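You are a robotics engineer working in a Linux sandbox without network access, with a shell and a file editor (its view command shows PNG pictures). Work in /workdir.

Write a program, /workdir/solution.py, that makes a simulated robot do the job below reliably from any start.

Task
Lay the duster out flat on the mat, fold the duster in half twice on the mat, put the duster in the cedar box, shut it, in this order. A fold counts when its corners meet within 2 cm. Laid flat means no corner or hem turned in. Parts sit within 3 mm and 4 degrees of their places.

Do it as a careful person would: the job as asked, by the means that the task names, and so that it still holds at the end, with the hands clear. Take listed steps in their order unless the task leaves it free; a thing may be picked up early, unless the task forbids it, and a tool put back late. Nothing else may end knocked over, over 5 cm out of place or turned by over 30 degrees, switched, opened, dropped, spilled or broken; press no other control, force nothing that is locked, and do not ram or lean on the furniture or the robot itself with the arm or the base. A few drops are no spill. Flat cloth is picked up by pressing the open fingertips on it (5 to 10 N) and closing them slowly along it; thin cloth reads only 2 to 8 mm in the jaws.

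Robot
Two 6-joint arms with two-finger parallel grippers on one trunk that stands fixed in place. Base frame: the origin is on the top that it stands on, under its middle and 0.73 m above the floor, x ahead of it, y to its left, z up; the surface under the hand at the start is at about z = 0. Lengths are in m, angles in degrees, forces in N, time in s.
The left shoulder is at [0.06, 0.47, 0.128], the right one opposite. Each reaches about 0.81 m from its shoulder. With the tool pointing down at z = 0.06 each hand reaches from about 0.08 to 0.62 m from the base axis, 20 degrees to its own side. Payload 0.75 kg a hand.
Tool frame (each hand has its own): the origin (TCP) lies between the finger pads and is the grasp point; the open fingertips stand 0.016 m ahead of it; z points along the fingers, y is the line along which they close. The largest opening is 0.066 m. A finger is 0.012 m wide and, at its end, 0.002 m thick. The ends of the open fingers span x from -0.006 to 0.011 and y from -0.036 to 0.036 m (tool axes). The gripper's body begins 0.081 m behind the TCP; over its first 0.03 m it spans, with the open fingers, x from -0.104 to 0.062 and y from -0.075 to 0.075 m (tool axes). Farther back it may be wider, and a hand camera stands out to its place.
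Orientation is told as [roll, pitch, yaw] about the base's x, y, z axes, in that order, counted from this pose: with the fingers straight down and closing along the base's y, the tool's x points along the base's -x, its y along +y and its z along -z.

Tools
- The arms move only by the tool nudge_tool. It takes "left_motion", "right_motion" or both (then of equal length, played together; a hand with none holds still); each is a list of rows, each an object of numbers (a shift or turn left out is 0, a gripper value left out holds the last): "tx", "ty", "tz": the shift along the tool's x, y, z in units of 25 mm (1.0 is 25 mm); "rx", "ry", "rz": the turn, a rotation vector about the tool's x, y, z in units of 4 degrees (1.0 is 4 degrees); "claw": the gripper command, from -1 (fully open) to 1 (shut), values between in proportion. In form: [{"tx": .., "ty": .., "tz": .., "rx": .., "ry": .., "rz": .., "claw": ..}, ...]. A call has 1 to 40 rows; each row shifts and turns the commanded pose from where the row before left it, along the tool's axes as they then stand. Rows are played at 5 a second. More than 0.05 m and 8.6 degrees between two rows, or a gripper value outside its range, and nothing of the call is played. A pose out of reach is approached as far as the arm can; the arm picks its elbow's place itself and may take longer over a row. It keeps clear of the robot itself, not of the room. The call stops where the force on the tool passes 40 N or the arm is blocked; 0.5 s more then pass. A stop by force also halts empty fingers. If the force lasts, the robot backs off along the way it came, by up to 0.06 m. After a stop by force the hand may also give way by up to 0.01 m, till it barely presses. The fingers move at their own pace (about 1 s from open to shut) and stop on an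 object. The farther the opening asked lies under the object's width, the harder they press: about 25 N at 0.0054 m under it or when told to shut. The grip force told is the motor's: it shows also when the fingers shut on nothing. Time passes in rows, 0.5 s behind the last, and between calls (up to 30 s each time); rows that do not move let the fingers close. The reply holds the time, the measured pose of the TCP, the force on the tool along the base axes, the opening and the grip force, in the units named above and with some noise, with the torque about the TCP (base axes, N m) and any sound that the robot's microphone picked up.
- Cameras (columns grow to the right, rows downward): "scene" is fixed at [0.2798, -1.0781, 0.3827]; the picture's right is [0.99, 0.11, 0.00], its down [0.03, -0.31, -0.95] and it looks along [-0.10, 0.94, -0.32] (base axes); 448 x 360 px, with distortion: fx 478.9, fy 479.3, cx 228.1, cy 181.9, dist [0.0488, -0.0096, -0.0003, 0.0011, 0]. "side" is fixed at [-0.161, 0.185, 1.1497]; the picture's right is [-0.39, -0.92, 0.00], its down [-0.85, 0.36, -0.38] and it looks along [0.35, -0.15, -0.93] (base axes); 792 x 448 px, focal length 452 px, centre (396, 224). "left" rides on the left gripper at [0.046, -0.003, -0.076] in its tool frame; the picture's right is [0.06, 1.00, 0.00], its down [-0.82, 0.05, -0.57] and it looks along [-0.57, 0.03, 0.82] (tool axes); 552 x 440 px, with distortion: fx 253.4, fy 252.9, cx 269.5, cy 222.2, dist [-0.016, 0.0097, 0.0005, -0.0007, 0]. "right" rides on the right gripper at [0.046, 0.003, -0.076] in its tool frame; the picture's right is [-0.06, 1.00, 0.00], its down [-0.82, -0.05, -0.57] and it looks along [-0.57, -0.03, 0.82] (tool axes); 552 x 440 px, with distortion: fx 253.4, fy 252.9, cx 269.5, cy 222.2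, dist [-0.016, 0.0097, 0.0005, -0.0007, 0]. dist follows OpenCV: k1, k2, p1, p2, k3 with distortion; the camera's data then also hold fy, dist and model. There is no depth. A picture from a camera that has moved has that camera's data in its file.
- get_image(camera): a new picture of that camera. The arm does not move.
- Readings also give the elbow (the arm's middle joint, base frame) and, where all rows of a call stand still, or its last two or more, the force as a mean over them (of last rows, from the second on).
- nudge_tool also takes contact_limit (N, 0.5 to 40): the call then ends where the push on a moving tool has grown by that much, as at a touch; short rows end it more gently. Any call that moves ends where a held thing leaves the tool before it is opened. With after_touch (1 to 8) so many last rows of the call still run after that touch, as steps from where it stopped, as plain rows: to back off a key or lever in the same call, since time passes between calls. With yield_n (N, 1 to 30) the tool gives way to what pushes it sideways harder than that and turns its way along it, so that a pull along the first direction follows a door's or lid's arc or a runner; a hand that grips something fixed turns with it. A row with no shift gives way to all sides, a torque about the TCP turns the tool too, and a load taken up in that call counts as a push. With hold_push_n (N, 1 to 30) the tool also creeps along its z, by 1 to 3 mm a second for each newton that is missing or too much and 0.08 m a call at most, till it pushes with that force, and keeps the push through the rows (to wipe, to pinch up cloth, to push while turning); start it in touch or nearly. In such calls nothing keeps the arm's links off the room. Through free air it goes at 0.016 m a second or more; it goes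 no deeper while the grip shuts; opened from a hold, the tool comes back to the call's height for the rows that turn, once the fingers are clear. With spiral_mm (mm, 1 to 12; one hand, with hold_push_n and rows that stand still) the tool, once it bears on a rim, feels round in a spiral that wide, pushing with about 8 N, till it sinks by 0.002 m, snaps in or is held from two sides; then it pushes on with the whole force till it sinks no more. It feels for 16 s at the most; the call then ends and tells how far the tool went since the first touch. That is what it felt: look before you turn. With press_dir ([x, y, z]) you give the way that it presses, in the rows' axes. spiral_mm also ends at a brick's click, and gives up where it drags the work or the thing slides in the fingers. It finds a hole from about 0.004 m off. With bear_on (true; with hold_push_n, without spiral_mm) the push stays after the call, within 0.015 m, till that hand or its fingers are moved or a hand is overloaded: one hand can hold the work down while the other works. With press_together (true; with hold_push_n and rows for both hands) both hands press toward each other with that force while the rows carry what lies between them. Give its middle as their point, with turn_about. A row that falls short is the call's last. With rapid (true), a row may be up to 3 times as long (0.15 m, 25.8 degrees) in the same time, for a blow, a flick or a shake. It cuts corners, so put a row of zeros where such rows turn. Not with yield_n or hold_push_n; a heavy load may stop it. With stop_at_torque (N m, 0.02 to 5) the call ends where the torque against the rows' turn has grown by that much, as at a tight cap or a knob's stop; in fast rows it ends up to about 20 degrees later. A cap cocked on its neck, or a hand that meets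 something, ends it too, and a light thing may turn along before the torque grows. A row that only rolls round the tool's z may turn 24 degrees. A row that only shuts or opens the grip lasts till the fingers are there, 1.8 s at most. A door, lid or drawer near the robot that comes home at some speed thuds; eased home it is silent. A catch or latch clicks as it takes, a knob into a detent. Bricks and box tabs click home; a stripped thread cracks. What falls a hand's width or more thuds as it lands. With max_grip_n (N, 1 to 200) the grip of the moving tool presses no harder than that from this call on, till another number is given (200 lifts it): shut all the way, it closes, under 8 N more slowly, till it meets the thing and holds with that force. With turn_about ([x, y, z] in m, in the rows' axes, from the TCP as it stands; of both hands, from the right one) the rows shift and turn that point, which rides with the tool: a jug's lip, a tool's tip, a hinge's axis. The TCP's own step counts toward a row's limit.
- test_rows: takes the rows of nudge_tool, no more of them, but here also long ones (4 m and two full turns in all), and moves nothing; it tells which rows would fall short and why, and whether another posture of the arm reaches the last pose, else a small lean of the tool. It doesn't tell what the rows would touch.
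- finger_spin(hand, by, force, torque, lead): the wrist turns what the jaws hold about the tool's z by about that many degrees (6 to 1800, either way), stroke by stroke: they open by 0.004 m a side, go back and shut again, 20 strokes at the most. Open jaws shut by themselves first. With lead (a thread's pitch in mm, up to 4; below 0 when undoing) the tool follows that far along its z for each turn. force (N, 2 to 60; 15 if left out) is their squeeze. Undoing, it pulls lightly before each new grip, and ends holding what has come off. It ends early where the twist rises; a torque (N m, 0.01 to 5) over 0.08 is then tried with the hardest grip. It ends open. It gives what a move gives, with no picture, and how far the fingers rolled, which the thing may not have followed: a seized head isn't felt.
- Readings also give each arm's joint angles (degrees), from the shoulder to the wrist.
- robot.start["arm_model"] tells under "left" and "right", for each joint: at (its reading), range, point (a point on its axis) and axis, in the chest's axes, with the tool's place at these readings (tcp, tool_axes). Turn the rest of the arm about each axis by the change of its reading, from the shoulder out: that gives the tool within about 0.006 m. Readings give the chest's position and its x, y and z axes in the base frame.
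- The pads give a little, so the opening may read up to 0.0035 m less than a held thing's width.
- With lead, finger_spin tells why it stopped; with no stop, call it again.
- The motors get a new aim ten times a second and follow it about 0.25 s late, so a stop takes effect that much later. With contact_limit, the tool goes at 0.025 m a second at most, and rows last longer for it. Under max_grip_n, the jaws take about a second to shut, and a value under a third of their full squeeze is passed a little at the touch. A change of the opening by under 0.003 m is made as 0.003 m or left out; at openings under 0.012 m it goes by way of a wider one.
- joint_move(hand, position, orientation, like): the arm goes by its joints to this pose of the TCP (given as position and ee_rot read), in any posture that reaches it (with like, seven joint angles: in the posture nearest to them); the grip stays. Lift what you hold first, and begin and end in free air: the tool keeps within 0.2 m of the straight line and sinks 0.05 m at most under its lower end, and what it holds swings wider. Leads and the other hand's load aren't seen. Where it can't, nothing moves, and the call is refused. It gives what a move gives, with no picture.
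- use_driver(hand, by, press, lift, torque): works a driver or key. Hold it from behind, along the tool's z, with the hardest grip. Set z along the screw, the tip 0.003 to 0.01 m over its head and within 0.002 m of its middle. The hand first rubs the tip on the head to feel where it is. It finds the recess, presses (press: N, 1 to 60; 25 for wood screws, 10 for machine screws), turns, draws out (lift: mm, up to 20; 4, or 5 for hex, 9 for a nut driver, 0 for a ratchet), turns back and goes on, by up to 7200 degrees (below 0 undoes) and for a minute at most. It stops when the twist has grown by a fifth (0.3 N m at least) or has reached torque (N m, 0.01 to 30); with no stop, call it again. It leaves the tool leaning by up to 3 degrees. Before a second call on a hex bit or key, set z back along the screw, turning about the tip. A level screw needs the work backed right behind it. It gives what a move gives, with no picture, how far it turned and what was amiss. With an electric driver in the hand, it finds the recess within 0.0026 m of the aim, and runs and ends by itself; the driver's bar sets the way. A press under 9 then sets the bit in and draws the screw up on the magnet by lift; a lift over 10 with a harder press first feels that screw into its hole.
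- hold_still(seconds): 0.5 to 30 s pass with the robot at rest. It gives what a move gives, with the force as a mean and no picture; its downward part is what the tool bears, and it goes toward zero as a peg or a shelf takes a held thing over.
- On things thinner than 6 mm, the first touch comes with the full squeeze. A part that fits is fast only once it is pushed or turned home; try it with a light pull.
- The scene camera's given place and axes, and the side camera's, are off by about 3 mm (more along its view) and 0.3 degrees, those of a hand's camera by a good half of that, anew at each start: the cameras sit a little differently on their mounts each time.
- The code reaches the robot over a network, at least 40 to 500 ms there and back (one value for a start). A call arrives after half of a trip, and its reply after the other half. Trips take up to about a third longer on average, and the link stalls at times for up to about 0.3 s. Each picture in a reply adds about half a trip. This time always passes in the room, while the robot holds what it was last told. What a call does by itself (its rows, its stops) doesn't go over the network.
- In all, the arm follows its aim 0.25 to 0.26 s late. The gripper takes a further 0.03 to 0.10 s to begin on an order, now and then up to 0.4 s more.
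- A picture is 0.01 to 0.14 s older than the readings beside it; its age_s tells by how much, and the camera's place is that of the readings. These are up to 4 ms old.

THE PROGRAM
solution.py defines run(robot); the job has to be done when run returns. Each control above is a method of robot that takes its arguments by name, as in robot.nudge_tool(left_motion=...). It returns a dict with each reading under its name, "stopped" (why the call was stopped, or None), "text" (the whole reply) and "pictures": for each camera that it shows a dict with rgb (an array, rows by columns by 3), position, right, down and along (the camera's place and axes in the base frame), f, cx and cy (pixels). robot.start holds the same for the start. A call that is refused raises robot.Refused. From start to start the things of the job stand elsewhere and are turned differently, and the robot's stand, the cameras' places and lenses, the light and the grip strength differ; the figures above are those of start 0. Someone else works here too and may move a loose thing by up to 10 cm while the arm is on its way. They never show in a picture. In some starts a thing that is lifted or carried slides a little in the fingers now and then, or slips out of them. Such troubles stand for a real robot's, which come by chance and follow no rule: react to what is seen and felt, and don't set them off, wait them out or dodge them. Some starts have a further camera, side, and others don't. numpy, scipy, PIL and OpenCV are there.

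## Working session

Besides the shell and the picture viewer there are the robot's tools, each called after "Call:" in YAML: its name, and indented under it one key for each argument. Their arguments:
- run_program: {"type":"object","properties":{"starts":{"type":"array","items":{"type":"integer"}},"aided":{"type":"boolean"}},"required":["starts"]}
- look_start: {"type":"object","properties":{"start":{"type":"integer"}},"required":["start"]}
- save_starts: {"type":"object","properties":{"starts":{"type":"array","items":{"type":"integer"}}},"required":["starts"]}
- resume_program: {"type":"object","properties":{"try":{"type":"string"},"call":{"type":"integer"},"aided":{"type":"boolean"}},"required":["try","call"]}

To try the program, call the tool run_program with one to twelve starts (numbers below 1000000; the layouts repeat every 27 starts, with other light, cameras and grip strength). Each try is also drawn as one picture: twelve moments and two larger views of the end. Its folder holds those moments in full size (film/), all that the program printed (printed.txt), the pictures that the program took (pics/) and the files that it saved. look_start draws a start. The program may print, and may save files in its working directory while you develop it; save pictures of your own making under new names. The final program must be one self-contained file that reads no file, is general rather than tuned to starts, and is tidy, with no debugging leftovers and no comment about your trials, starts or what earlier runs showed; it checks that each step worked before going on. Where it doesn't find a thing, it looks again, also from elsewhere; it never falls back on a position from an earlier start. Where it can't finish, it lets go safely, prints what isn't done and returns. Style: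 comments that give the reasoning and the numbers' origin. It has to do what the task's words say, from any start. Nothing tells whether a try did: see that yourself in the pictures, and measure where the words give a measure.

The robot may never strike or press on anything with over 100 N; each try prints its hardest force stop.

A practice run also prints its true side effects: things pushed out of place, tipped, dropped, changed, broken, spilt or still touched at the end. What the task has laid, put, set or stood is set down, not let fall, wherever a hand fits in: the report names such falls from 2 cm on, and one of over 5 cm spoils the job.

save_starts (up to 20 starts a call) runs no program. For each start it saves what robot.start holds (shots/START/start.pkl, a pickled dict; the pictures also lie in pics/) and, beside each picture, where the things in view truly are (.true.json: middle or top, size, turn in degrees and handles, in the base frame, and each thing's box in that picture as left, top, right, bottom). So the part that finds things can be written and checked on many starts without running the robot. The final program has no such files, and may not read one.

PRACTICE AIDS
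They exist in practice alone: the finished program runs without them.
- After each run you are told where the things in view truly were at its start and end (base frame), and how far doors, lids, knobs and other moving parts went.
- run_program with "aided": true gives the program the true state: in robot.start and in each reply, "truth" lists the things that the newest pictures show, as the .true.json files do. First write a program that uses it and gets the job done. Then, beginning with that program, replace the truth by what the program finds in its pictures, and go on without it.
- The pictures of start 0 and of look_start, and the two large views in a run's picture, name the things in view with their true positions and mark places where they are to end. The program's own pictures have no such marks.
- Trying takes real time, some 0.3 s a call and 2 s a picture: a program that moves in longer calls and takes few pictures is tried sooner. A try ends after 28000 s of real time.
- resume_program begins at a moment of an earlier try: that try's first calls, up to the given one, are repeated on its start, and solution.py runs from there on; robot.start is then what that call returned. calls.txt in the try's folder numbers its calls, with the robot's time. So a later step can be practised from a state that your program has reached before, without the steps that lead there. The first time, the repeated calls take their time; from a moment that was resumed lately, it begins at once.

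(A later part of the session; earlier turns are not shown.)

```bash
cd /workdir && cat src/50_cloth.py src/60_hands.py
```

```text
# ---------------------------------------------------------------- seeing the duster

SIDE = 0.27     # the duster's edge
# Its outline along x and y: flat, folded once and folded twice.
SQUARE, STRIP, PACKET = (SIDE, SIDE), (SIDE, SIDE / 2), (SIDE / 2, SIDE / 2)


def behind_fingers(points, camera, tool):
    """Which of these points the open fingers hide from their own hand's camera."""
    eye = (inverse(tool) @ camera)[:3, 3]
    rays = (points - camera[:3, 3]) @ tool[:3, :3]
    share = (np.sign(rays[..., 1]) * FULL_OPENING / 2 - eye[1]) / (rays[..., 1] + 1e-9)
    x, back = eye[0] + share * rays[..., 0], TIP_AHEAD - eye[2] - share * rays[..., 2]
    # A finger's inner face is a triangle that widens toward the palm; 4 mm are added all round.
    return (back > -0.004) & (x < 0.013 + 0.32 * back) & ((x > -0.005 - 0.2 * back) | (back > 0.06))


def sight_quality(points, view, camera, tool):
    """How steeply a hand's camera looks down on these points; 0 where it does not see them."""
    pixels = view.project(points, camera)
    inside = np.all((pixels > 3) & (pixels < np.array(view.rgb.shape[1::-1]) - 4), axis=-1)
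    steep = (camera[2, 3] - points[..., 2]) / np.linalg.norm(points - camera[:3, 3], axis=-1)
    return np.where(inside & (steep > 0.6) & ~behind_fingers(points, camera, tool), steep, 0)


def hues(view):
    """Two images: how orange each pixel is, and whether it is too vivid to be cedar.

    With the mat taken as grey, the log of red over green is 0.6 on the duster and 0.35 to 0.6 on
    the wood.  Green over blue tells them apart, but for the box's walls, and those are dim.
    """
    red, green, blue = np.moveaxis((view.rgb + 3) / view.arm.grey, 2, 0)
    return np.log(red / green), (np.log(green / blue) > 0.58) & (red - blue > 0.8)


class Outline:
    """The duster as seen from above, put together from several pictures."""

    CELL = 0.002

    def __init__(self, middle, height, wooden):
        self.chart, self.height = Chart(middle, 1.0, self.CELL), height
        self.points = np.dstack([self.chart.places, np.full(self.chart.places.shape[:2], height)])
        self.wooden = wooden(self.chart.places)
        self.quality = np.zeros(self.wooden.shape)
        self.orange = np.zeros(self.wooden.shape, bool)
        self.mask = None

    def add(self, view):
        """Takes over the cells that this picture shows more steeply than those before it."""
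        quality = sight_quality(self.points, view, view.pose, view.tool)
        orange, vivid = (self.chart.draw(view, image, self.height) for image in hues(view))
        orange = np.where(self.wooden, vivid > 0.5, orange > 0.3)
        self.orange = np.where(quality > self.quality, orange, self.orange)
        self.quality = np.maximum(quality, self.quality)
        cloth = grow(shrink(self.orange, 1), 1)
        # Parts that a finger cuts apart in the picture still belong together.
        labels, count = ndimage.label(cloth | (grow(cloth, 20) & (self.quality == 0)))
        sizes = np.bincount(labels[cloth], minlength=count + 1)
        big_enough = sizes.max() * self.CELL ** 2 > 0.03 * SIDE ** 2
        self.mask = ndimage.binary_fill_holes(cloth & (labels == sizes.argmax())) if big_enough else None

    def unseen(self):
        """Points that may be cloth and have not been in a picture."""
        blank = (self.quality == 0) & ~self.mask
        return self.points[blank & grow(blank & grow(self.mask, 2), 20)]

    def close(self):
        """Traces the rim in steps of 2 mm, anticlockwise."""
        contours = cv2.findContours(self.mask.astype(np.uint8), cv2.RETR_EXTERNAL, cv2.CHAIN_APPROX_NONE)[0]
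        rim = self.chart.places[tuple(max(contours, key=len)[:, 0, ::-1].T)]
        rim = ndimage.gaussian_filter1d(rim, 0.8, axis=0, mode="wrap")
        if cv2.contourArea(rim.astype(np.float32), oriented=True) < 0:
            rim = rim[::-1]
        rim = np.vstack([rim, rim[:1]])
        way = np.r_[0, np.cumsum(np.linalg.norm(np.diff(rim, axis=0), axis=1))]
        steps = np.arange(0, way[-1], self.CELL)
        self.rim = np.stack([np.interp(steps, way, rim[:, axis]) for axis in (0, 1)], 1)
        self.middle = self.chart.places[self.mask].mean(0)
        self.openness = self.mask.sum() * self.CELL ** 2 / SIDE ** 2
        self.depth = ndimage.distance_transform_edt(self.mask) * self.CELL
        return self

    def inside(self, places):
        """How far these places lie inside the rim."""
        return self.chart.at(self.depth, np.asarray(places, float))

    def arms_at(self, index, length):
        """The directions in which the rim runs on from a point, forward and backward."""
        steps = round(length / self.CELL)
        return [unit(self.rim[(index + by) % len(self.rim)] - self.rim[index]) for by in (steps, -steps)]

    def angles(self, length):
        """The inner angle at each point of the rim, between chords of this length."""
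        ahead, behind = (np.roll(self.rim, by * round(length / self.CELL), 0) - self.rim for by in (-1, 1))
        return np.degrees(np.angle((behind @ [1, 1j]) / (ahead @ [1, 1j]))) % 360

    def corners(self):
        """The indices of the rim's outward corners."""
        angles = (self.angles(0.012) + self.angles(0.026)) / 2
        sharpest = angles == ndimage.minimum_filter1d(angles, 17, mode="wrap")
        return np.flatnonzero(sharpest & (angles < 150))

    def stretch_of_rim(self, first, last):
        return self.rim[(first + np.arange((last - first) % len(self.rim) + 1)) % len(self.rim)]

    def hems(self):
        """Straight runs of the rim that may be whole hems, as (doubt, first index, last index)."""
        corners, found = self.corners(), []
        # A clean corner is square both close up and farther in; a pleated one is a narrow tail.
        skew = (np.abs(self.angles(0.026) - 90) + np.abs(self.angles(0.06) - 90)) / 2
        for first in corners:
            for last in corners:
                run = self.stretch_of_rim(first, last)
                length = norm(run[-1] - run[0])
                if not 0.6 * SIDE < length < 1.08 * SIDE or len(run) * self.CELL > 1.15 * length:
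                    continue
                bow = np.abs((run - run[0]) @ across(unit(run[-1] - run[0]))).max()
                doubt = abs(length - SIDE) / 0.025 + bow / 0.015 + skew[[first, last]].sum() / 45
                found.append((float(doubt), first, last))
        return sorted(found)


class Quad:
    """Four straight sides fitted to an outline; its corners run anticlockwise from the near right."""

    def __init__(self, outline):
        self.outline, rim = outline, outline.rim
        corners = cv2.boxPoints(cv2.minAreaRect((rim * 1000).astype(np.float32))).astype(float) / 1000
        corners = np.array(sorted(corners, key=lambda corner: bearing(corner - corners.mean(0))))
        for reach in (0.02, 0.012, 0.006, 0.004):
            normals, offsets = [], []
            for start, end in zip(corners, np.roll(corners, -1, 0)):
                inward = across(unit(end - start))
                share, off = (rim - start) @ (end - start) / norm(end - start) ** 2, (rim - start) @ inward
                near = (np.abs(share - 0.5) < 0.42) & (np.abs(off) < reach)
                slope, offset = np.polyfit(share[near], off[near], 1) if near.sum() > 15 else (0, 0)
                normals.append(across(unit(end - start + slope * inward)))
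                offsets.append(normals[-1] @ (start + offset * inward))
            corners = np.array([np.linalg.lstsq([normals[i - 1], normals[i]], [offsets[i - 1], offsets[i]],
                                                rcond=None)[0] for i in range(4)])
        self.corners, self.middle = corners, corners.mean(0)
        self.sides = np.linalg.norm(np.roll(corners, -1, 0) - corners, axis=1)
        self.diagonals = np.linalg.norm(corners[2:] - corners[:2], axis=1)
        # How far the cloth falls short of each corner, and how far its rim strays from the sides.
        self.blunt = np.linalg.norm(rim[:, None] - corners, axis=2).min(0)
        self.stray = np.abs((rim @ np.array(normals).T - offsets).min(1)).max()

    def at(self, ahead, left):
        """The point at these shares (0 to 1) of the way from the near side and from the right one."""
        return vec((1 - ahead) * (1 - left), ahead * (1 - left), ahead * left, (1 - ahead) * left) @ self.corners

    def is_flat(self):
        """A corner or hem that is turned in costs 13 mm or more: the cloth bends no tighter."""
        return (self.sides.min() > SIDE - 0.01 and self.diagonals.min() > np.sqrt(2) * SIDE - 0.016
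                and self.blunt.max() < 0.009 and self.stray < 0.009)

    def is_folded(self, length, width):
        """Whether all layers lie on one oblong; corners 2 cm apart would add 1 cm or more to it."""
        excess = self.sides - [length, width, length, width]
        return excess.max() < 0.012 and excess.min() > -0.02 and self.blunt.max() < 0.018 and self.stray < 0.014
# ---------------------------------------------------------------- handling cloth

class Grip:
    """Where and how a hand pinches; 'slide' is the way it moves to keep one finger on its spot."""

    def __init__(self, spot, R, slide=(0.0, 0.0), floor=0.0):
        self.spot, self.R, self.slide, self.floor = vec(spot), R, vec(slide), floor

    def pose(self, height):
        return tip_pose(vec(self.spot, self.floor + height), self.R)

    def shut(self, bite):
        """The same grip once the fingers have closed."""
        return Grip(self.spot + self.slide * (bite - 0.008) / 2, self.R, self.slide, self.floor)

    def touch_height(self):
        """A leaning finger lands on a corner 8 mm from its middle; the cloth is 1 mm thick."""
        return self.floor + 0.001 + 0.008 * np.sqrt(1 - self.R[2, 2] ** 2)


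def grips_at(arm, spot, closing, slide=(0.0, 0.0), floor=0.0):
    """The ways to pinch here along this direction, with the easiest first."""
    facing = bearing(spot - arm.shoulder[:2])
    yaws = sorted((bearing(closing) + 90, bearing(closing) - 90), key=lambda yaw: abs(wrap(yaw - facing)))
    for yaw in yaws:
        for lean in (0, 10, -10, 20, -20, 30, -30, 38):
            grip = Grip(spot, attitude(yaw, lean), slide, floor)
            if arm.reaches(grip.pose(0.0)) and arm.reaches(grip.pose(0.03)):
                yield grip
                break


def hold(arms, rows):
    return {arm: [(None, None)] * rows for arm in arms}


def approach(rig, poses):
    """The stages that bring hands down to {arm: pose} from 7 cm above; an idle hand makes room."""
    above = {arm: arm.toward(tip_of(poses[arm]) + 0.07 * UP, poses[arm][:3, :3]) if arm in poses
             else resting_pose(arm) for arm in rig.arms}
    return rig.route(above) + [poses]


def hover(grips):
    return {arm: grip.pose(0.03) for arm, grip in grips.items()}


def come_to(rig, poses, opening):
    stopped = rig.follow(approach(rig, poses), speed=0.24, opening=opening)
    if stopped:
        raise Trouble(f"a hand was stopped on its way: {stopped}")
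    rig.settle(poses, within=0.002, tries=1)


def touch_down(rig, grips, push):
    """Sets the hovering fingertips on their spots with this force.

    The joints' friction shows in the force, so it is counted from what it reads on the way down.
    """
    def sink(shifts, shares):
        rig.play({arm: [(shifted(arm.aim, shift * share), None) for share in shares] + [(None, None)] * 3
                  for arm, shift in shifts.items()})

    sink({arm: UP * (grip.floor + 0.014 - arm.tip[2]) for arm, grip in grips.items()}, (0.4, 0.8, 1.0))
    idle = {arm: arm.force[2] for arm in grips}
    sink({arm: vec(0.8 * (grip.spot - arm.tip[:2]), grip.touch_height() - 0.001 - arm.tip[2])
          for arm, grip in grips.items()}, (0.6, 1.0))
    for _ in range(6):
        missing = {arm: push - arm.force[2] + idle[arm] for arm in grips}
        if max(missing.values()) < 1.5:
            break
        # The arm gives about 1 mm for 3 N.
        sink({arm: -UP * min(lack / 3000, 0.002) for arm, lack in missing.items() if lack >= 1.5}, (1.0,))


def pinch(rig, grips, bite):
    """Presses the open fingertips on the cloth and closes them slowly; True if all hands hold."""
    come_to(rig, hover(grips), bite)
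    touch_down(rig, grips, push=6.0)
    aims = {arm: arm.aim for arm in grips}
    # The pleat giving way between the fingers can end a call early, so it may take several.
    for _ in range(5):
        now = min(bite, max(arm.width for arm in grips))
        openings = vec(np.linspace(now, 0, 2 + int(now / 0.005))[1:], 0, 0)
        closed = (bite - np.maximum(openings - 0.003, 0.003)) / 2
        if not rig.play({arm: [(shifted(aims[arm], vec(grip.slide, 0) * way), opening)
                               for way, opening in zip(closed, openings)] for arm, grip in grips.items()}):
            break
    return holding(grips)


def holding(arms):
    """Empty jaws read 0 and a pleat of one layer about 2 mm."""
    return all(0.0008 < arm.width < 0.02 for arm in arms)


def at_height(arm, height):
    return arm.toward(vec(tip_of(arm.aim)[:2], height), arm.aim[:3, :3])


def rise(rig, arms, height=0.11):
    low = [arm for arm in arms if arm.tip[2] < height - 0.01]
    if low:
        rig.move({arm: at_height(arm, height) for arm in low}, speed=0.15)


def let_go(rig, arms, lowest=lambda place: 0.015, opening=0.04):
    """Sets down what the hands may hold, opens them and lifts them clear."""
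    high = [arm for arm in arms if holding([arm]) and arm.tip[2] > lowest(arm.tip[:2]) + 0.015]
    if high:
        rig.move({arm: at_height(arm, lowest(arm.tip[:2])) for arm in high})
    shut = [arm for arm in arms if arm.width < opening - 0.005]
    if shut:
        rig.jaws(shut, opening, rows=4)
    rise(rig, arms)


def smooth_and_let_go(rig, grips, bite):
    """Opens the fingers while they press lightly, which irons the pleat out again."""
    rig.move({arm: shifted(arm.aim, UP * (0.002 - arm.tip[2])) for arm in grips}, speed=0.04)
    openings = vec(0, 0, np.linspace(0.006, bite, 6), bite)
    rig.play({arm: [(shifted(arm.aim, -vec(grip.slide, 0) * opening / 2), opening) for opening in openings]
              for arm, grip in grips.items()}, hold_push_n=3.5)
    rise(rig, grips)


def carried(grips, middle, height, turn=0.0, lean=None):
    """The hands' poses with their pinches moved as one to this middle, and turned about it."""
    before = np.mean([grip.spot for grip in grips.values()], axis=0)
    R = spin("z", turn)
    return {arm: arm.toward(vec(middle + R[:2, :2] @ (grip.spot - before), height),
                            R @ (grip.R if lean is None else attitude(bearing(grip.R[:, 1]) - 90, lean)))
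            for arm, grip in grips.items()}


class Lay:
    """A plan: pinch, lift until the cloth hangs free, then lower it along a line so that it trails."""

    def __init__(self, grips, bite, hang, start, end, turn, lean=None):
        self.grips, self.bite, self.end = grips, bite, end
        grips = {arm: grip.shut(bite) for arm, grip in grips.items()}
        self.shut = {arm: grip.pose(0.005) for arm, grip in grips.items()}
        self.turned = {arm: Grip(grip.spot, grip.R, spin("z", turn)[:2, :2] @ grip.slide)
                       for arm, grip in grips.items()}
        here = np.mean([grip.spot for grip in grips.values()], axis=0)
        top = hang + 0.025
        clear = min(top, 0.16)
        self.up = [carried(grips, here, 0.06), carried(grips, here, clear)]
        self.up += [carried(grips, here + (start - here) * share, clear + (top - clear) * min(1, 2 * share),
                            turn * share, lean if share > 0.5 else None) for share in (0.2, 0.4, 0.6, 0.8, 1.0)]
        # The way is longer than the drop.  What is to spare drags the hem just after it has
        # touched, so that it points backward before the rest comes down on it.
        spare = max(0.0, norm(end - start) - top)
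        heights = vec(top - 0.03, top - 0.06, np.linspace(top - 0.06, 0.035, 4)[1:], 0.012)
        ways = top - heights + spare * vec(0.2, 0.7, 0.8, 0.9, 1.0, 1.0)
        self.down = [carried(grips, start + (end - start) * way / ways[-1], height, turn, lean)
                     for way, height in zip(ways, heights)]

    def stages(self, rig):
        return approach(rig, hover(self.grips)) + [self.shut] + self.up + self.down

    def carry(self, rig, speed):
        """True if the cloth stayed in all hands until it lay."""
        if not pinch(rig, self.grips, self.bite):
            return False
        if rig.follow(self.up, speed=min(speed, 0.16)) or not holding(self.grips):
            return False
        rig.play(hold(self.grips, 3))       # the swing dies down
        if speed < 0.24:
            return not rig.follow(self.down, speed=speed) and holding(self.grips)
        return not (rig.follow(self.down[:-1], speed=speed, rapid=True) or rig.follow(self.down[-1:], speed=0.1))


class Wipe:
    """A plan: drag shut fingertips over the cloth; strokes are {arm: (grip, shift)}."""

    def __init__(self, strokes):
        self.grips = {arm: grip for arm, (grip, _) in strokes.items()}
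        self.shifts = {arm: vec(shift, 0) for arm, (_, shift) in strokes.items()}

    def stages(self, rig):
        return approach(rig, hover(self.grips)) + [
            {arm: shifted(grip.pose(0.005), share * self.shifts[arm]) for arm, grip in self.grips.items()}
            for share in (0, 1)]

    def carry(self, rig):
        come_to(rig, hover(self.grips), 0.0)
        rig.move({arm: shifted(arm.aim, UP * (grip.touch_height() - arm.tip[2]))
                  for arm, grip in self.grips.items()}, speed=0.05)
        shares = vec(0, np.linspace(0, 1, int(max(map(norm, self.shifts.values())) / 0.006) + 2))
        rig.play({arm: [(shifted(arm.aim, shift * share), None) for share in shares]
                  for arm, shift in self.shifts.items()}, hold_push_n=3.5)
        rise(rig, self.grips)


# The corners of the gripper's body nearest to the fingers, and the open fingertips (tool axes).
HAND = np.array([(x, y, -0.081) for x in (-0.104, 0.062) for y in (-0.075, 0.075)]
                + [(0, y, TIP_AHEAD) for y in (-0.02, 0.02)])


def clears(stages, wooden):
    """Whether the hands keep over the height of the box wherever it may stand."""
    points = np.vstack([HAND @ pose[:3, :3].T + pose[:3, 3] for stage in stages for pose in stage.values()])
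    return not np.any(wooden(points[:, :2]) & (points[:, 2] < BOX_RIM + 0.006))


def first_feasible(rig, makers, wooden=None):
    """The first plan that the arms can carry out; each maker builds one or raises Trouble."""
    for make in makers:
        try:
            plan = make()
            stages = plan.stages(rig)
        except Trouble:
            continue
        if (wooden is None or clears(stages, wooden)) and rig.allows(stages):
            return plan
    return None
```

```bash
cd /workdir && cat src/70_flat.py src/75_fold.py
```

```text
# ---------------------------------------------------------------- plans for laying the duster out

def corner_spot(outline, index, inset, aside=0.0):
    """A spot this far inside a corner of the rim, and the direction that leads in."""
    corner = outline.rim[index]
    near = outline.chart.places[outline.mask]
    inward = unit(near[np.linalg.norm(near - corner, axis=1) < 0.07].mean(0) - corner)
    return corner + inset * inward + aside * across(inward), inward


def one_handed(arm, spot, inward, place, floor=0.0):
    """Plans that hang the cloth from one pinch and draw it across the mat, away from that arm."""
    way = vec(0, -side_of(arm))
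    line = place + vec(0.04, 0)
    for turn in (wrap(bearing(way) - bearing(-inward)), 0.0):
        for grip in grips_at(arm, spot, across(inward), floor=floor):
            yield lambda: Lay({arm: grip}, 0.056, 0.35, line - 0.29 * way, line + 0.14 * way, turn)


def lays_by_a_corner(rig, outline, place):
    """One hand hangs the cloth by a corner: the corner across from it then trails."""
    angles = outline.angles(0.07)
    corners = sorted(outline.corners(), key=lambda i: angles[i] + 300 * norm(outline.rim[i] - place))
    for spot, inward in [corner_spot(outline, i, 0.042) for i in corners] + [(outline.middle, vec(0, -1))]:
        for arm in sorted(rig.arms, key=lambda arm: norm(spot - arm.shoulder[:2])):
            yield from one_handed(arm, spot, inward, place)


def two_handed(rig, ends, place, hang, bite, trailing=None):
    """Plans for two pinches given as (spot, closing, slide); 'trailing' points into the cloth."""
    options = []
    for left, right in (ends, ends[::-1]):
        turn = wrap(90 - bearing(left[0] - right[0]))
        outward = trailing is None or heading(bearing(trailing) + turn)[0] < 0
        if abs(turn) < 115:
            options.append((abs(turn) + 60 * outward, left, right, turn, outward))
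    for _, left, right, turn, outward in sorted(options, key=lambda option: option[0]):
        # Toward the robot the lay ends where the mast stops the left hand.
        for short in (0.0, 0.01, 0.02):
            start, end = (place + vec(x, 0) for x in ((-0.10, 0.20 - short) if outward
                                                      else (0.24, 0.011 - SIDE / 2 + short)))
            for grips in itertools.product(grips_at(rig.left, *left), grips_at(rig.right, *right)):
                yield lambda: Lay(dict(zip(rig.arms, grips)), bite, hang, start, end, turn, 0)


def lays_by_a_hem(rig, outline, place, first, last):
    """Both hands take a hem by its ends and close along it."""
    run = outline.stretch_of_rim(first, last)
    along = unit(run[-1] - run[0])
    bite, ends = 0.044, []
    for points, way in ((run, along), (run[::-1], -along)):
        # Both fingertips have to land on the cloth, also where the corner is pointed.
        for steps in range(14, 32):
            closing = unit(points[steps + 11] - points[steps - 11])
            spot = points[steps] + 0.012 * across(closing) * np.sign(way @ along)
            if outline.inside([spot + closing * bite / 2, spot - closing * bite / 2]).min() > 0.0055:
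                break
        ends.append((spot, closing, way))
    return two_handed(rig, ends, place, 0.245, bite, across(along))


def lays_by_both_ends(rig, outline, place):
    """Both hands take the points farthest apart, which leaves the two other corners hanging.

    One pinch sits beside the line between them, so that those corners do not cover each other.
    """
    gaps = np.linalg.norm(outline.rim[:, None] - outline.rim, axis=2)
    tips = sorted(np.unravel_index(gaps.argmax(), gaps.shape), key=lambda i: outline.angles(0.05)[i])
    along = unit(outline.rim[tips[1]] - outline.rim[tips[0]])
    narrow = corner_spot(outline, tips[0], 0.04)[0]
    for aside in (0.028, -0.028, 0.018, -0.018, 0.0):
        broad = corner_spot(outline, tips[1], 0.035 + abs(aside), aside)[0]
        if outline.inside([broad + across(along) * side for side in (0.022, -0.022)]).min() > 0.004:
            break
    ends = [(spot, across(along), (0, 0)) for spot in (narrow, broad)]
    return two_handed(rig, ends, place, 0.225, 0.05)


def wipes(rig, strokes):
    """Plans for two strokes given as (spot, shift); the left hand takes the one farther left."""
    strokes = sorted(strokes, key=lambda stroke: -stroke[0][1])
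    for closing in (vec(1, 0), vec(1, 1), vec(1, -1), vec(0, 1)):
        for grips in itertools.product(*(grips_at(arm, spot, closing) for arm, (spot, _) in zip(rig.arms, strokes))):
            yield lambda: Wipe({arm: (grip, shift) for arm, grip, (_, shift) in zip(rig.arms, grips, strokes)})


def stretches(rig, quad):
    """Both hands stroke outward along the shorter diagonal, which draws ridges out."""
    ends = quad.corners[quad.diagonals.argmin()::2]
    return wipes(rig, [(end + 0.075 * unit(quad.middle - end), 0.06 * unit(end - quad.middle)) for end in ends])


def slides(rig, quad, shift):
    """Both hands draw the flat cloth along by the side that leads."""
    lead = np.argmax((quad.corners + np.roll(quad.corners, -1, 0)) @ shift)
    first, last = quad.corners[lead], quad.corners[(lead + 1) % 4]
    along = unit(last - first)
    return wipes(rig, [(spot + 0.035 * across(along), shift) for spot in (first + 0.04 * along, last - 0.04 * along)])
# ---------------------------------------------------------------- plans for folding and stowing

# Pinched up along its middle line, the cloth hangs in two equal halves: that is the fold.  It is
# then laid over on its side.  The half that lands below takes the longer way round the bend.

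def first_folds(rig, flat, place):
    """The hands take the middles of the side hems, turn a quarter and lay the crease to the left."""
    right, left = flat.at(0.5, 0), flat.at(0.5, 1)
    along = unit(left - right)
    bias = -0.0015 * across(along)
    spots = left - 0.022 * along + bias, right + 0.022 * along + bias
    for end_y, way, crease, lean in itertools.product((0.095, 0.115, 0.135, 0.075), (0.18, 0.16), (180, 0), (0, 10)):
        grips = {arm: Grip(spot, attitude(bearing(along) + 90 + 90 * side_of(arm), lean))
                 for arm, spot in zip(rig.arms, spots)}
        end = place + vec(0, end_y)
        yield lambda: Lay(grips, 0.044, 0.13, end - vec(0, way), end, wrap(crease - bearing(along)))


def second_folds(rig, strip, place):
    """The hands lean apart to pinch the strip's middle close together, and lay it over forward."""
    hems, crease = strip.at(0.5, 0), strip.at(0.5, 1)
    along = unit(crease - hems)
    middle = hems + 0.068 * along + 0.001 * across(along)
    for end_y, lean in itertools.product((0.03, 0.0), (42, 45, 39)):
        grips = {arm: Grip(middle + 0.038 * side_of(arm) * along, attitude(bearing(along) + 90 + 90 * side_of(arm), lean))
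                 for arm in rig.arms}
        end = place + vec(0.09, end_y)
        yield lambda: Lay(grips, 0.048, 0.13, end - vec(0.175, 0), end, wrap(90 - bearing(along)))


class Stow:
    """A plan: the left hand takes the packet by its closed corner and lays it into the box.

    All layers meet at that corner, so none can shift against another while they hang from it.
    The jaws come tilted like a beak, the lower finger under the packet and the upper one over it.
    """

    BITE, DEPTH = 0.04, 0.018
    # The fingertips' way down, as (distance past the box's middle along its diagonal, height).  The
    # packet hangs 0.17 m long: its low end brushes over the rim, and so trails when it lands.
    WAY_IN = ((-0.17, 0.26), (-0.17, 0.22), (-0.10, 0.20), (-0.04, 0.16), (0.01, 0.11), (0.05, 0.07), (0.08, 0.042))

    def __init__(self, arm, packet, box, side):
        self.arm, self.side = arm, side
        self.out = unit(packet.at(1, 1) - packet.middle)
        reach = packet.outline.rim @ self.out
        corner = packet.outline.rim[reach > reach.max() - 0.015].mean(0)
        self.corner = corner + self.out * (reach.max() - corner @ self.out)
        middle, yaw = box
        self.diagonal = heading(bearing(self.out) + wrap(yaw + 45 - bearing(self.out), 90))
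        held, over = self.corner - self.DEPTH * self.out, middle + self.WAY_IN[0][0] * self.diagonal
        self.up = [self.beak(held - 0.01 * self.out, 0.04), self.beak(held - 0.05 * self.out, 0.13),
                   self.beak((held - 0.05 * self.out + over) / 2, 0.23, tilt=39)]
        self.down = [self.beak(middle + way * self.diagonal, height, out=self.diagonal, tilt=33)
                     for way, height in self.WAY_IN]

    def beak(self, place, height, opening=0.0, out=None, tilt=45):
        """The pose with the lower fingertip here, pointing against 'out'."""
        out = self.out if out is None else out
        R = rotation(vec(across(out), 0) * np.radians(tilt)) @ attitude(bearing(out) + self.side)
        return tip_pose(vec(place, height) + R[:, 1] * np.sign(R[2, 1]) * opening / 2, R)

    def before(self):
        return {self.arm: self.beak(self.corner + 0.012 * self.out, 0.012, self.BITE)}

    def stages(self, rig):
        return approach(rig, self.before()) + [{self.arm: pose} for pose in self.up + self.down]

    def take(self, rig):
        arm, outside, inside = self.arm, self.corner + 0.012 * self.out, self.corner - self.DEPTH * self.out
        come_to(rig, self.before(), self.BITE)
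        # Lower than 3 mm the fingertip sticks on the mat; the packet's bend is 10 mm high and more.
        lag = self.beak(outside, 0.004, self.BITE)[2, 3] - arm.pose[2, 3]
        rig.move({arm: shifted(arm.aim, UP * lag)}, speed=0.04)
        lead = arm.aim[:3, 3] - self.beak(outside, 0.004, self.BITE)[:3, 3]
        rig.move({arm: shifted(arm.aim, vec(inside - outside, 0))}, speed=0.03)
        for _ in range(3):
            openings = vec(np.linspace(min(arm.width, self.BITE), 0, 8)[1:], 0, 0)
            if not rig.play({arm: [(shifted(self.beak(inside, 0.011 - 0.007 * opening / self.BITE, opening), lead), opening)
                                   for opening in openings]}):
                break
        return holding([arm])

    def carry(self, rig):
        """True if the packet stayed in the hand until it lay in the box."""
        arm = self.arm
        if not self.take(rig) or rig.move({arm: self.up + self.down}, speed=0.1) or not holding([arm]):
            return False
        pose = arm.aim
        upward = pose[:3, 1] * np.sign(pose[2, 1])
        rig.play({arm: [(shifted(pose, upward * opening / 2), opening) for opening in (0.007, 0.014, 0.02, 0.02)]})
        rig.move({arm: [shifted(arm.aim, -pose[:3, 2] * way) for way in (0.03, 0.1)]}, speed=0.07)
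        return True
```

```bash
cd /workdir && cat src/90_job.py src/58_scout.py devh.py exp.py
```

```text
# ---------------------------------------------------------------- the job

MOST_LAYS = 40          # in all; a duster that behaves needs four or five
MOST_ROUNDS = 5         # of laying out, folding and stowing


class Job:
    STEPS = ("lay the duster out flat", "fold it once", "fold it again", "put it in the box", "shut the box")

    def __init__(self, robot):
        self.rig = Rig(robot)
        self.scout = Scout(self.rig)
        self.chance = np.random.default_rng(0)
        self.done = 0                       # how many of the steps hold
        self.lays = 0
        self.last_seen = self.box = None

    @property
    def place(self):
        """The flat duster's middle: as near as the mast allows, and wholly on the mat."""
        return self.scout.on_mat(0.06, -0.015)

    def lowest(self, place):
        return LID_ON_BOX + 0.016 if self.scout.wooden(place) else 0.015

    def let_go(self):
        let_go(self.rig, self.rig.arms, self.lowest)

    def look(self, radius=0.19, height=0.003):
        outline = self.scout.duster(self.last_seen, radius, height)
        self.last_seen = outline.middle
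        return outline

    def find_box(self):
        self.box = self.scout.find("box", box_in, [] if self.box is None else [self.box[0]])

    def within_box(self, places):
        """How far these places lie inside the box's walls."""
        middle, yaw = self.box
        return BOX_INNER / 2 - np.abs((places - middle) @ spin("z", yaw)[:2, :2]).max(-1)

    def shift_onto_mat(self, quad):
        """The shift that puts all corners 6 mm inside the mat's edge; zero if they are on it."""
        corners, room = self.scout.from_mat(quad.corners), MAT_SIZE / 2
        if np.abs(corners).max() < room - 0.002:
            return vec(0, 0)
        shift = np.minimum(room - 0.008 - corners.max(0), 0) + np.maximum(0.008 - room - corners.min(0), 0)
        return self.scout.calibration.mat[:2, :2] @ shift

    # ------------------------------------------------------------ laying out

    def fetches(self, outline):
        """Plans that bring the cloth back to the mat from the box or from its board."""
        self.find_box()
        places, depth = outline.chart.places[outline.mask], outline.depth[outline.mask]
        # The open fingers need 35 mm to the walls, on either side of them.
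        free = np.abs(self.within_box(places) + 0.004) > 0.04
        spot = places[np.argmax(np.minimum(depth, 0.03) + 0.03 * free)]
        floor = BOX_FLOOR if self.scout.wooden(spot) else 0.0
        for turn in (0, 90):
            yield from one_handed(self.rig.left, spot, heading(self.box[1] + turn), self.place, floor)

    def ways_to_spread(self, outline, quad, history):
        """The next moves, best first, as (kind, plans).

        Hung by a corner, the heap shows the corner across from it.  Hung by those two, it shows a
        whole hem.  Hung by a hem, it opens; each further hem takes out what the last one left.
        """
        rig, last = self.rig, history[-1] if history else None
        place = self.place + self.chance.uniform(-0.005, 0.005) * vec(0, 1)
        stuck = history[-2:] == ["hem", "hem"] and outline.openness < 0.8
        if last == "hem" and outline.openness > 0.94 and quad.blunt.max() < 0.016:
            yield "stretch", stretches(rig, quad)
        if (last in ("ends", "hem") or outline.openness > 0.7) and not stuck:
            # The hem that was just laid keeps what its pinches have caught, so another goes first.
            def worth(hem):
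                along = outline.rim[hem[2]] - outline.rim[hem[1]]
                return hem[0] + 1.5 * (last == "hem" and abs(wrap(bearing(along) + 90)) < 45)

            for doubt, first, end in sorted(outline.hems(), key=worth):
                if doubt < 4:
                    yield "hem", lays_by_a_hem(rig, outline, place, first, end)
        if last == "corner" or (last != "ends" and outline.openness > 0.45):
            yield "ends", lays_by_both_ends(rig, outline, place)
        yield "corner", lays_by_a_corner(rig, outline, place)

    def next_move(self, outline, quad, history):
        if self.scout.wooden(outline.chart.places[outline.mask]).mean() < 0.5:
            moves = self.ways_to_spread(outline, quad, history)
            if quad.is_flat():
                moves = itertools.chain([("slide", slides(self.rig, quad, self.shift_onto_mat(quad)))], moves)
            for kind, makers in moves:
                plan = first_feasible(self.rig, makers, self.scout.wooden)
                if plan:
                    return kind, plan
        plan = first_feasible(self.rig, self.fetches(outline))
        if plan is None:
            raise Trouble("no hand can take hold of the duster where it lies")
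        return "fetch", plan

    def lay_out(self):
        history = []
        while True:
            outline = self.look()
            quad = Quad(outline)
            if quad.is_flat() and not self.shift_onto_mat(quad).any():
                return quad
            if self.lays == MOST_LAYS:
                raise Trouble("the duster will not lie flat")
            self.lays += 1
            kind, plan = self.next_move(outline, quad, history)
            if isinstance(plan, Wipe):
                plan.carry(self.rig)
            # A hem is laid briskly, so that the air and its own weight keep the far corners trailing.
            elif plan.carry(self.rig, 0.4 if kind == "hem" else 0.22):
                self.last_seen = self.place
                if kind == "hem":
                    smooth_and_let_go(self.rig, plan.turned, plan.bite)
            else:
                kind = "missed"
            self.let_go()
            history.append(kind)

    # ------------------------------------------------------------ folding and stowing

    def fold(self, quad, folds, before, after):
        """Folds a cloth that measures 'before' into one that measures 'after'."""
        for _ in range(3):
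            plan = first_feasible(self.rig, folds(self.rig, quad, self.place), self.scout.wooden)
            if plan is None:
                raise Trouble("the hands cannot fold the duster where it lies")
            if plan.carry(self.rig, 0.12):
                self.last_seen = plan.end + 0.06 * unit(tip_of(plan.up[-1][self.rig.left])[:2]
                                                        - tip_of(plan.down[-1][self.rig.left])[:2])
                self.rig.jaws(self.rig.arms, 0.03, rows=4)
                rise(self.rig, self.rig.arms)
            else:
                self.let_go()
            quad = Quad(self.look(0.17, 0.005))
            if quad.is_folded(*after) and not self.shift_onto_mat(quad).any():
                return quad
            if not quad.is_folded(*before):
                break
        raise Trouble("the fold's corners do not meet")

    def stow(self, packet):
        for _ in range(3):
            self.find_box()
            plan = first_feasible(self.rig, (lambda: Stow(self.rig.left, packet, self.box, side) for side in (-90, 90)))
            if plan is None:
                raise Trouble("the hand cannot take the folded duster where it lies")
            if plan.carry(self.rig):
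                return self.check_stowed()
            self.let_go()
            packet = Quad(self.look(0.12, 0.005))
            if not packet.is_folded(*PACKET) or self.scout.wooden(packet.middle):
                break
        raise Trouble("the folded duster was not carried to the box")

    def check_stowed(self):
        self.find_box()
        self.last_seen = self.box[0]
        outline = Outline(self.box[0], BOX_FLOOR + 0.006, self.scout.wooden)
        outline.add(self.rig.left.view)
        if outline.mask is None or self.within_box(outline.close().rim).min() < -0.004:
            raise Trouble("the duster is not wholly in the box")
        if not Quad(outline).is_folded(*PACKET):
            raise Trouble("the duster came unfolded in the box")

    def fold_into_box(self):
        """A step that fails has spoiled the ones before it, so they are done again."""
        for rounds_left in reversed(range(MOST_ROUNDS)):
            try:
                self.done = 0
                quad = self.lay_out()
                self.done = 1
                quad = self.fold(quad, first_folds, SQUARE, STRIP)
                self.done = 2
                quad = self.fold(quad, second_folds, STRIP, PACKET)
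                self.done = 3
                self.stow(quad)
                self.done = 4
                return
            except Trouble as trouble:
                if not rounds_left or self.lays == MOST_LAYS:
                    raise
                print(f"Starting over: {trouble}.")
                self.let_go()

    # ------------------------------------------------------------ shutting

    def lid_seen(self, view):
        """The lid's middle, its yaw, and the height of its upper face: on the board or on the box."""
        for height in (LID_ON_BOARD, LID_ON_BOX):
            found = lid_in(view, height)
            if found and abs(found[2]) < 0.02:
                return found[0], found[1], height + found[2]
        return None

    def shut(self):
        guesses = []
        for _ in range(6):
            middle, yaw, height = self.scout.find("lid", self.lid_seen, guesses)
            on_box = height > (LID_ON_BOARD + LID_ON_BOX) / 2
            # A lid whose plug has not entered stands 3 mm or more too high.
            if on_box and height < LID_ON_BOX + 0.002 and norm(middle - self.box[0]) < 0.006:
                self.done = 5
                return
            level = max(height, LID_ON_BOX) if on_box else LID_ON_BOARD
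            plan = first_feasible(self.rig, (lambda: Shut(self.rig.left, (middle, yaw), level, self.box, hand_yaw)
                                             for hand_yaw in (-45, -70, -20, 0, -90)))
            if plan is None:
                raise Trouble("the hand cannot take the lid where it lies")
            plan.carry(self.rig)
            guesses = [self.box[0], middle]
        raise Trouble("the lid does not go home")

    def withdraw(self):
        self.let_go()
        self.rig.travel({arm: resting_pose(arm) for arm in self.rig.arms})


def run(robot):
    job = Job(robot)
    try:
        job.scout.calibrate()
        job.fold_into_box()
        job.shut()
        print("Done: the duster is folded twice and lies in the shut box.")
    except Trouble as trouble:
        print(f"Gave up: {trouble}.  Not done: {'; '.join(Job.STEPS[job.done:])}.")
    try:
        job.withdraw()
    except Trouble as trouble:
        print(f"The hands could not be drawn back: {trouble}.")
# ---------------------------------------------------------------- looking about

# Fingertip poses (x, y, z, yaw, lean).  The first list scans the bench in front of the robot; the
# others count from the mat's middle and differ in every joint, so that each offset shows.
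SCAN = [(0.24, -0.22, 0.24, 20, -25), (0.32, -0.08, 0.2, 45, -10), (0.38, -0.32, 0.24, 20, -20),
        (0.2, -0.3, 0.24, 80, 0)]
SIGHTS = {"right": [(0.04, -0.03, 0.2, 110, -10), (0.11, 0.01, 0.08, 60, 10), (0.04, -0.07, 0.1, -20, 0),
                    (0.04, -0.17, 0.16, 50, 20), (0.1, -0.05, 0.15, 0, -15), (0.06, 0.0, 0.14, 80, 0)],
          "left": [(0.14, 0.33, 0.24, -90, -10), (0.02, 0.31, 0.2, -80, 15), (0.06, 0.15, 0.12, -140, 0),
                   (0.04, 0.13, 0.08, -70, 15), (0.06, 0.15, 0.13, 0, -10), (0.1, 0.13, 0.15, -45, 0),
                   (0.08, 0.18, 0.16, -100, 10)]}
ENOUGH_SIGHTS = 5


def side_of(arm):
    return np.sign(arm.shoulder[1])


def resting_pose(arm):
    """High up, clear of the mat and of the other arm."""
    return tip_pose(vec(0.27, 0.27 * side_of(arm), 0.2), attitude(-50 * side_of(arm)))


class Scout:
    """Moves the hands' cameras about to find the mat, the box, its lid and the duster."""

    def __init__(self, rig):
        self.rig = rig
        self.calibration = Calibration(rig)
        self.views = [arm.view for arm in rig.arms]

    def on_mat(self, x, y):
        return (self.calibration.mat @ vec(x, y, 0, 1))[:2]

    def from_mat(self, places):
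        return (places - self.calibration.mat[:2, 3]) @ self.calibration.mat[:2, :2]

    def wooden(self, places):
        """The side of the bench beyond the mat's left edge, where the box has its place."""
        return self.from_mat(places)[..., 1] > MAT_SIZE / 2 + 0.008

    def look_from(self, arm, pose):
        """A picture from this pose, with the other hand out of the way; None if it cannot get there."""
        rig, other = self.rig, self.rig.other(arm)
        if not arm.reaches(pose):
            return None
        goals = {arm: pose}
        if side_of(other) * other.tip[1] < 0.22:
            goals[other] = resting_pose(other)
            if not rig.allows(rig.route(goals)):
                rig.travel({other: goals.pop(other)})
        if not rig.allows(rig.route(goals)):
            return None
        rig.travel(goals)
        self.views.append(rig.look(arm))
        return arm.view

    def calibrate(self):
        def sight(arm, place, z, yaw, lean):
            view = self.look_from(arm, tip_pose(vec(place, z), attitude(yaw, lean)))
            return view is not None and self.calibration.add(view)

        if not any(sight(self.rig.right, vec(x, y), *rest) for x, y, *rest in SCAN):
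            raise Trouble("the mat is not in sight")
        for arm in (self.rig.right, self.rig.left):
            for x, y, *rest in SIGHTS[arm.name]:
                if self.calibration.count(arm) < ENOUGH_SIGHTS:
                    sight(arm, self.calibration.mat[:2, 3] + (x, y), *rest)
            if self.calibration.count(arm) < 3:
                raise Trouble(f"the {arm.name} hand's camera does not make out the mat")
        self.balance_colours()

    def balance_colours(self):
        """The mat is grey, and so tells each camera's colour cast."""
        points = np.pad(Chart(self.on_mat(0, 0), 0.36, 0.01).places, ((0, 0), (0, 0), (0, 1)))
        for view in self.views:
            view.pose = view.arm.camera_pose(view.angles, view.told)
        for arm in self.rig.arms:
            colours = [sample(view.rgb, view.project(points))[sight_quality(points, view, view.pose, view.tool) > 0]
                       for view in self.views if view.arm is arm]
            arm.grey = np.median(np.vstack(colours), axis=0) + 3

    def likely_places(self, vivid):
        """Where the pictures so far show most of the duster's colour, or of the wood's; then the rest."""
        chart = Chart((0.25, 0), 1.5, 0.01)
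        points = np.dstack([chart.places, np.full(chart.places.shape[:2], 0.02)])
        left = (np.abs(chart.places[..., 0] - 0.24) < 0.24) & (np.abs(chart.places[..., 1]) < 0.6)
        for _ in range(8):
            seen = hits = 0
            for view in self.views:
                orange, bright = hues(view)
                shown = sight_quality(points, view, view.pose, view.tool) > 0
                seen = seen + shown
                hits = hits + shown * (chart.draw(view, (orange > 0.28) & (bright == vivid), 0.02) > 0.5)
            promise = blur(hits / np.maximum(seen, 1) + 0.05 * (seen == 0), 5)
            place = chart.places[np.unravel_index(np.argmax(np.where(left, promise, -1)), left.shape)]
            left &= np.linalg.norm(chart.places - place, axis=2) > 0.1
            yield place

    def look_down(self, arm, place, height):
        """A picture from straight over a place, with the fingers leaning out of the way."""
        for turn in (90, 60, 30):
            pose = tip_pose(UP * height, attitude(-turn * side_of(arm), -25))
            camera = pose @ inverse(arm.view.tool) @ arm.view.pose
            view = self.look_from(arm, shifted(pose, vec(place - camera[:2, 3], 0)))
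            if view is not None:
                return view
        return None

    def find(self, name, seen_in, guesses):
        """What seen_in makes of a picture from straight over the thing."""
        for place in itertools.chain(guesses, self.likely_places(vivid=False)):
            for _ in range(3):
                view = self.look_down(self.rig.left, place, 0.17)
                found = view and seen_in(view)
                if not found:
                    break
                if norm(found[0] - place) < 0.025:
                    return found
                place = found[0]
        raise Trouble(f"the {name} is not in sight")

    def view_of(self, wanted):
        """A picture that shows as much of these points as one can, as steeply as it can."""
        wanted = wanted[::max(1, len(wanted) // 300)]
        middle = wanted.mean(0)[:2]
        arm = self.rig.left if self.from_mat(middle)[1] > 0.17 else self.rig.right
        mount, now, options = inverse(arm.view.tool) @ arm.view.pose, arm.pose, []
        shifts = (-0.12, -0.06, 0, 0.06, 0.12)
        for yaw, lean, x, y, z in itertools.product((0, 45, 90), (-28, -10, 10), shifts, shifts, (0.17, 0.23, 0.3)):
            pose = tip_pose(vec(middle + (x, y), z), attitude(-yaw * side_of(arm), lean))
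            quality = sight_quality(wanted, arm.view, pose @ mount, pose)
            effort = 0.1 * norm(pose[:3, 3] - now[:3, 3]) + 0.03 * norm(rotvec_of(pose[:3, :3].T @ now[:3, :3]))
            options.append(((quality > 0).mean() + 0.5 * quality.mean() - effort, pose))
        options = (pose for _, pose in sorted(options, key=lambda option: -option[0]) if arm.reaches(pose))
        for pose in itertools.islice(options, 12):
            view = self.look_from(arm, pose)
            if view is not None:
                return view
        return None

    def duster(self, guess=None, radius=0.19, height=0.003):
        """The duster's whole outline, traced at this height."""
        for place in itertools.chain([] if guess is None else [guess], self.likely_places(vivid=True)):
            outline = Outline(place, height, self.wooden)
            wanted = outline.points[np.linalg.norm(outline.chart.places - place, axis=2) < radius]
            for _ in range(5):
                view = self.view_of(wanted)
                if view is not None:
                    outline.add(view)
                if view is None or outline.mask is None:
                    break
                wanted = outline.unseen()
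                if len(wanted) == 0:
                    break
            if outline.mask is not None:
                return outline.close()
        raise Trouble("the duster is not in sight")
import os, pickle, builtins, time, traceback
np.set_printoptions(precision=4,suppress=True,linewidth=200,legacy='1.25')
LOG=open('log.txt','a',buffering=1)
def log(*a): builtins.print(*a,file=LOG)
def print(*a): builtins.print(*a); log('PRINT',*a)
START=int(os.getcwd().split('start')[-1].split('_')[0])
mm=lambda x: np.round(np.asarray(x,float)*1000).astype(int).tolist()
class Spy:
    """wraps the robot: logs every call and keeps pictures"""
    def __init__(s,robot): s.r=robot; s.start=robot.start; s.Refused=robot.Refused; s.n=0; s.calls=0; s.truth={t['name']:t for t in robot.start.get('truth',[])}; s.last=robot.start; s.job=None; s.tag=''; s.outs=0; s.kind='start'; s.tests=0
    def __getattr__(s,name):
        def call(**kw):
            r=getattr(s.r,name)(**kw); s.calls+=1
            for t in r.get('truth',[]): s.truth[t['name']]=t
            if name=='get_image':
                s.n+=1; pic=dict(r['pictures'][kw['camera']]); pic['rgb']=cv2.imencode('.png',pic['rgb'])[1]; j=s.job
                pickle.dump(dict(cam=kw['camera'],pic=pic,read={k:v for k,v in s.last.items() if k not in('pictures','truth')},truth=dict(s.truth),tag=s.tag,model=s.start['arm_model'],
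                    errors={a.name:a.errors for a in j.rig.arms} if j else None,grey={a.name:a.grey for a in j.rig.arms} if j else None,mat=j.scout.calibration.mat if j else None),open('look%03d.pkl'%s.n,'wb'))
                log(' #%d look %d %s'%(s.calls,s.n,kw['camera']),s.tag)
            elif name=='test_rows':
                s.tests+=1
                if 'short' in r['text']: log(' #%d test'%s.calls,r['text'][:260].replace('\n',' | '))
            elif 'left_position' in r:
                s.last=r
                for h in('left','right'):
                    if h+'_motion' in kw or kw.get('hand')==h:
                        log(' #%d t%.1f'%(s.calls,r['t']),h[0],len(kw.get(h+'_motion',[])),r[h+'_position'],r[h+'_ee_rot'],'F',r.get(h+'_mean force',r[h+'_ft_force']),'w',r[h+'_width'],r[h+'_finger_force'],{k:v for k,v in kw.items() if 'motion' not in k} or '',('STOP '+r['stopped'][:110]) if r['stopped'] else '',[l[:150] for l in r['text'].split('\n') if 'short' in l or 'sound' in l or 'heard' in l] or '')
            return r
        return call
    def mine(s,P):
        m=s.job.scout.calibration.mat
        return (np.asarray(P,float)-[0.158,-0.131,0])@(spin('z',wrap(bearing(m[:3,0]),90))).T+m[:3,3]
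    def corners(s): return s.mine(s.truth['duster']['own_corners']) if 'duster' in s.truth else None
    def now(s): return 't%.0f #%d'%(s.last.get('t',0),s.calls)
SPY=None
def patch(owner,name):
    def deco(f):
        old=getattr(owner,name); setattr(owner,name,lambda *a,**k: f(old,*a,**k)); return f
    return deco
@patch(Outline,'add')
def _(old,o,view): o.__dict__.setdefault('looks',[]).append(SPY.n); return old(o,view)
@patch(Quad,'__init__')
def _(old,q,o):
    old(q,o); SPY.outs+=1; c=SPY.corners(); d=SPY.truth.get('duster',{})
    tr=''
    if c is not None: tr='true sides %s diag %s open %s top %s'%(mm([norm((c[i]-c[(i+1)%4])[:2]) for i in range(4)]),mm([norm((c[0]-c[2])[:2]),norm((c[1]-c[3])[:2])]),d['lies_open'],d['top_z'])
    log('QUAD',SPY.outs,SPY.kind,SPY.now(),'open %.2f'%o.openness,'mid',mm(q.middle),'sides',mm(q.sides),'diag',mm(q.diagonals),'blunt',mm(q.blunt),'stray',mm(q.stray),tr)
    pickle.dump(dict(rim=o.rim,truth=c,tag=SPY.kind,looks=o.looks,open=o.openness,height=o.height,quad=q.corners,duster=d,call=SPY.calls),open('out%03d.pkl'%SPY.outs,'wb'))
def mark(pts):
    f='out%03d.pkl'%SPY.outs; o=pickle.load(open(f,'rb')); o['marks']=pts; pickle.dump(o,open(f,'wb'))
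@patch(Job,'next_move')
def _(old,job,o,*a):
    log('HEMS',[(round(d,1),int(norm(o.rim[a]-o.rim[b])*1000),int(bearing(o.rim[b]-o.rim[a]))) for d,a,b in o.hems()[:4]])
    kind,plan=old(job,o,*a); SPY.kind=kind; return kind,plan
_ff=first_feasible
def first_feasible(rig,makers,wooden=None):
    t0=time.process_time(); n=[0]; k=SPY.tests
    def count():
        for m in makers: n[0]+=1; yield m
    p=_ff(rig,count(),wooden); log('PLAN',type(p).__name__,'tried',n[0],'tests',SPY.tests-k,'cpu %.1f'%(time.process_time()-t0),mm(getattr(p,'end',0)))
    if hasattr(p,'grips'): mark([g.spot for g in p.grips.values()])
    return p
@patch(Lay,'carry')
def _(old,p,rig,speed):
    ok=old(p,rig,speed); log('ACT',SPY.kind,ok,mm([a.width*10 for a in p.grips]),SPY.now())
    if not ok: SPY.kind+='-x'
    return ok
@patch(Wipe,'carry')
def _(old,p,rig): old(p,rig); log('ACT',SPY.kind,SPY.now())
@patch(Job,'fold')
def _(old,job,q,folds,*a): SPY.kind='F1' if folds is first_folds else 'F2'; log('STEP',SPY.kind,SPY.now()); return old(job,q,folds,*a)
@patch(Job,'stow')
def _(old,job,q): SPY.kind='box'; log('STEP stow',SPY.now()); return old(job,q)
@patch(Job,'shut')
def _(old,job): log('STEP shut',SPY.now()); return old(job)
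@patch(Stow,'take')
def _(old,p,rig):
    mark([p.corner]); ok=old(p,rig); log('ACT beak',ok,p.arm.width,mm(p.arm.tip-vec(p.corner,0)),SPY.now()); return ok
@patch(Shut,'take')
def _(old,p,rig):
    h=old(p,rig); log('ACT knob',h is not None,p.arm.width,SPY.now()); return h
@patch(Scout,'find')
def _(old,s,name,*a):
    f=old(s,name,*a); t=SPY.truth.get('cedar '+name); log('FOUND',name,np.round(f[0]*1000,1),np.round(f[1:],4),(np.round(SPY.mine(t['centre'])*1000,1),t['yaw'],t['tilt']) if t else '',SPY.now()); return f
@patch(Scout,'calibrate')
def _(old,s):
    old(s); c=s.calibration; log('CAL',[c.count(a) for a in s.rig.arms],mm(c.mat[:2,3]),round(bearing(c.mat[:3,0]),1),[a.grey for a in s.rig.arms],SPY.now())
    pickle.dump(({a.name:a.errors for a in s.rig.arms},c.mat,SPY.start['arm_model'],{a.name:a.grey for a in s.rig.arms}),open('/workdir/tmp/cal%d.pkl'%START,'wb'))
@patch(Job,'__init__')
def _(old,job,robot): old(job,robot); SPY.job=job
def TP(x,y,z,yaw,lean=0): return tip_pose(vec(x,y,z),attitude(yaw,lean))
def rejob(boot='cal'):
    errors,mat,model,*grey=pickle.load(open('/workdir/tmp/%s%d.pkl'%(boot,START),'rb'))
    st=dict(SPY.start)
    if 'left_position' not in st: st.update(SPY.hold_still(seconds=0.5))
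    st['arm_model']=model; SPY.start=st; SPY.last=st; job=Job(SPY); job.scout.calibration.mat=mat
    for a in job.rig.arms: a.errors=errors[a.name]; a.grey=grey[0][a.name] if grey else None; a.view.pose=a.camera_pose(a.view.angles,a.view.told); a.view.tool=a.pose
    return job
def shot(cam='scene',tag=''):
    SPY.tag=tag; SPY.get_image(camera=cam); SPY.tag=''
_run=run
def main(): _run(SPY)
def run(robot):
    global SPY
    SPY=Spy(robot)
    try: main()
    except Exception: log('CRASH',traceback.format_exc())
    log('END',SPY.now())
_pinch=pinch
def pinch(rig,grips,bite):
    fold=SPY.kind[0]=='F'; c0=SPY.corners()
    ok=_pinch(rig,grips,bite)
    if fold and c0 is not None:
        for a in rig.arms: SPY.tag='pinched'; rig.look(a)
        shot(tag='pinched'); c=SPY.corners(); o=np.argsort(c0[:,0]+0.1*c0[:,1])
        log('PINCHED',[(mm((a.tip-vec(g.spot,0))*10),round(np.degrees(np.arcsin(a.pose[2,1])),1)) for a,g in grips.items()],'spots',mm([g.spot for g in grips.values()]),'corners',mm(c0[o,:2]),'moved',mm((c-c0)[o,:2]))
    return ok
@patch(Rig,'follow')
def _(old,rig,stages,**k):
    r=old(rig,stages,**k)
    if SPY.kind[0]=='F' and holding(rig.arms) and SPY.corners() is not None:
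        shot(tag='held'); c=SPY.corners(); log('HELD',mm([a.tip for a in rig.arms]),mm(c))
    return r
MOST_LAYS=9; MOST_ROUNDS=1
Quad.is_folded=lambda q,l,w: np.abs(q.sides-[l,w,l,w]).max()<0.045
_fold=Job.fold
def fold(job,*a):
    job.shift_onto_mat=lambda q: vec(0,0)
    return _fold(job,*a)
Job.fold=fold
```

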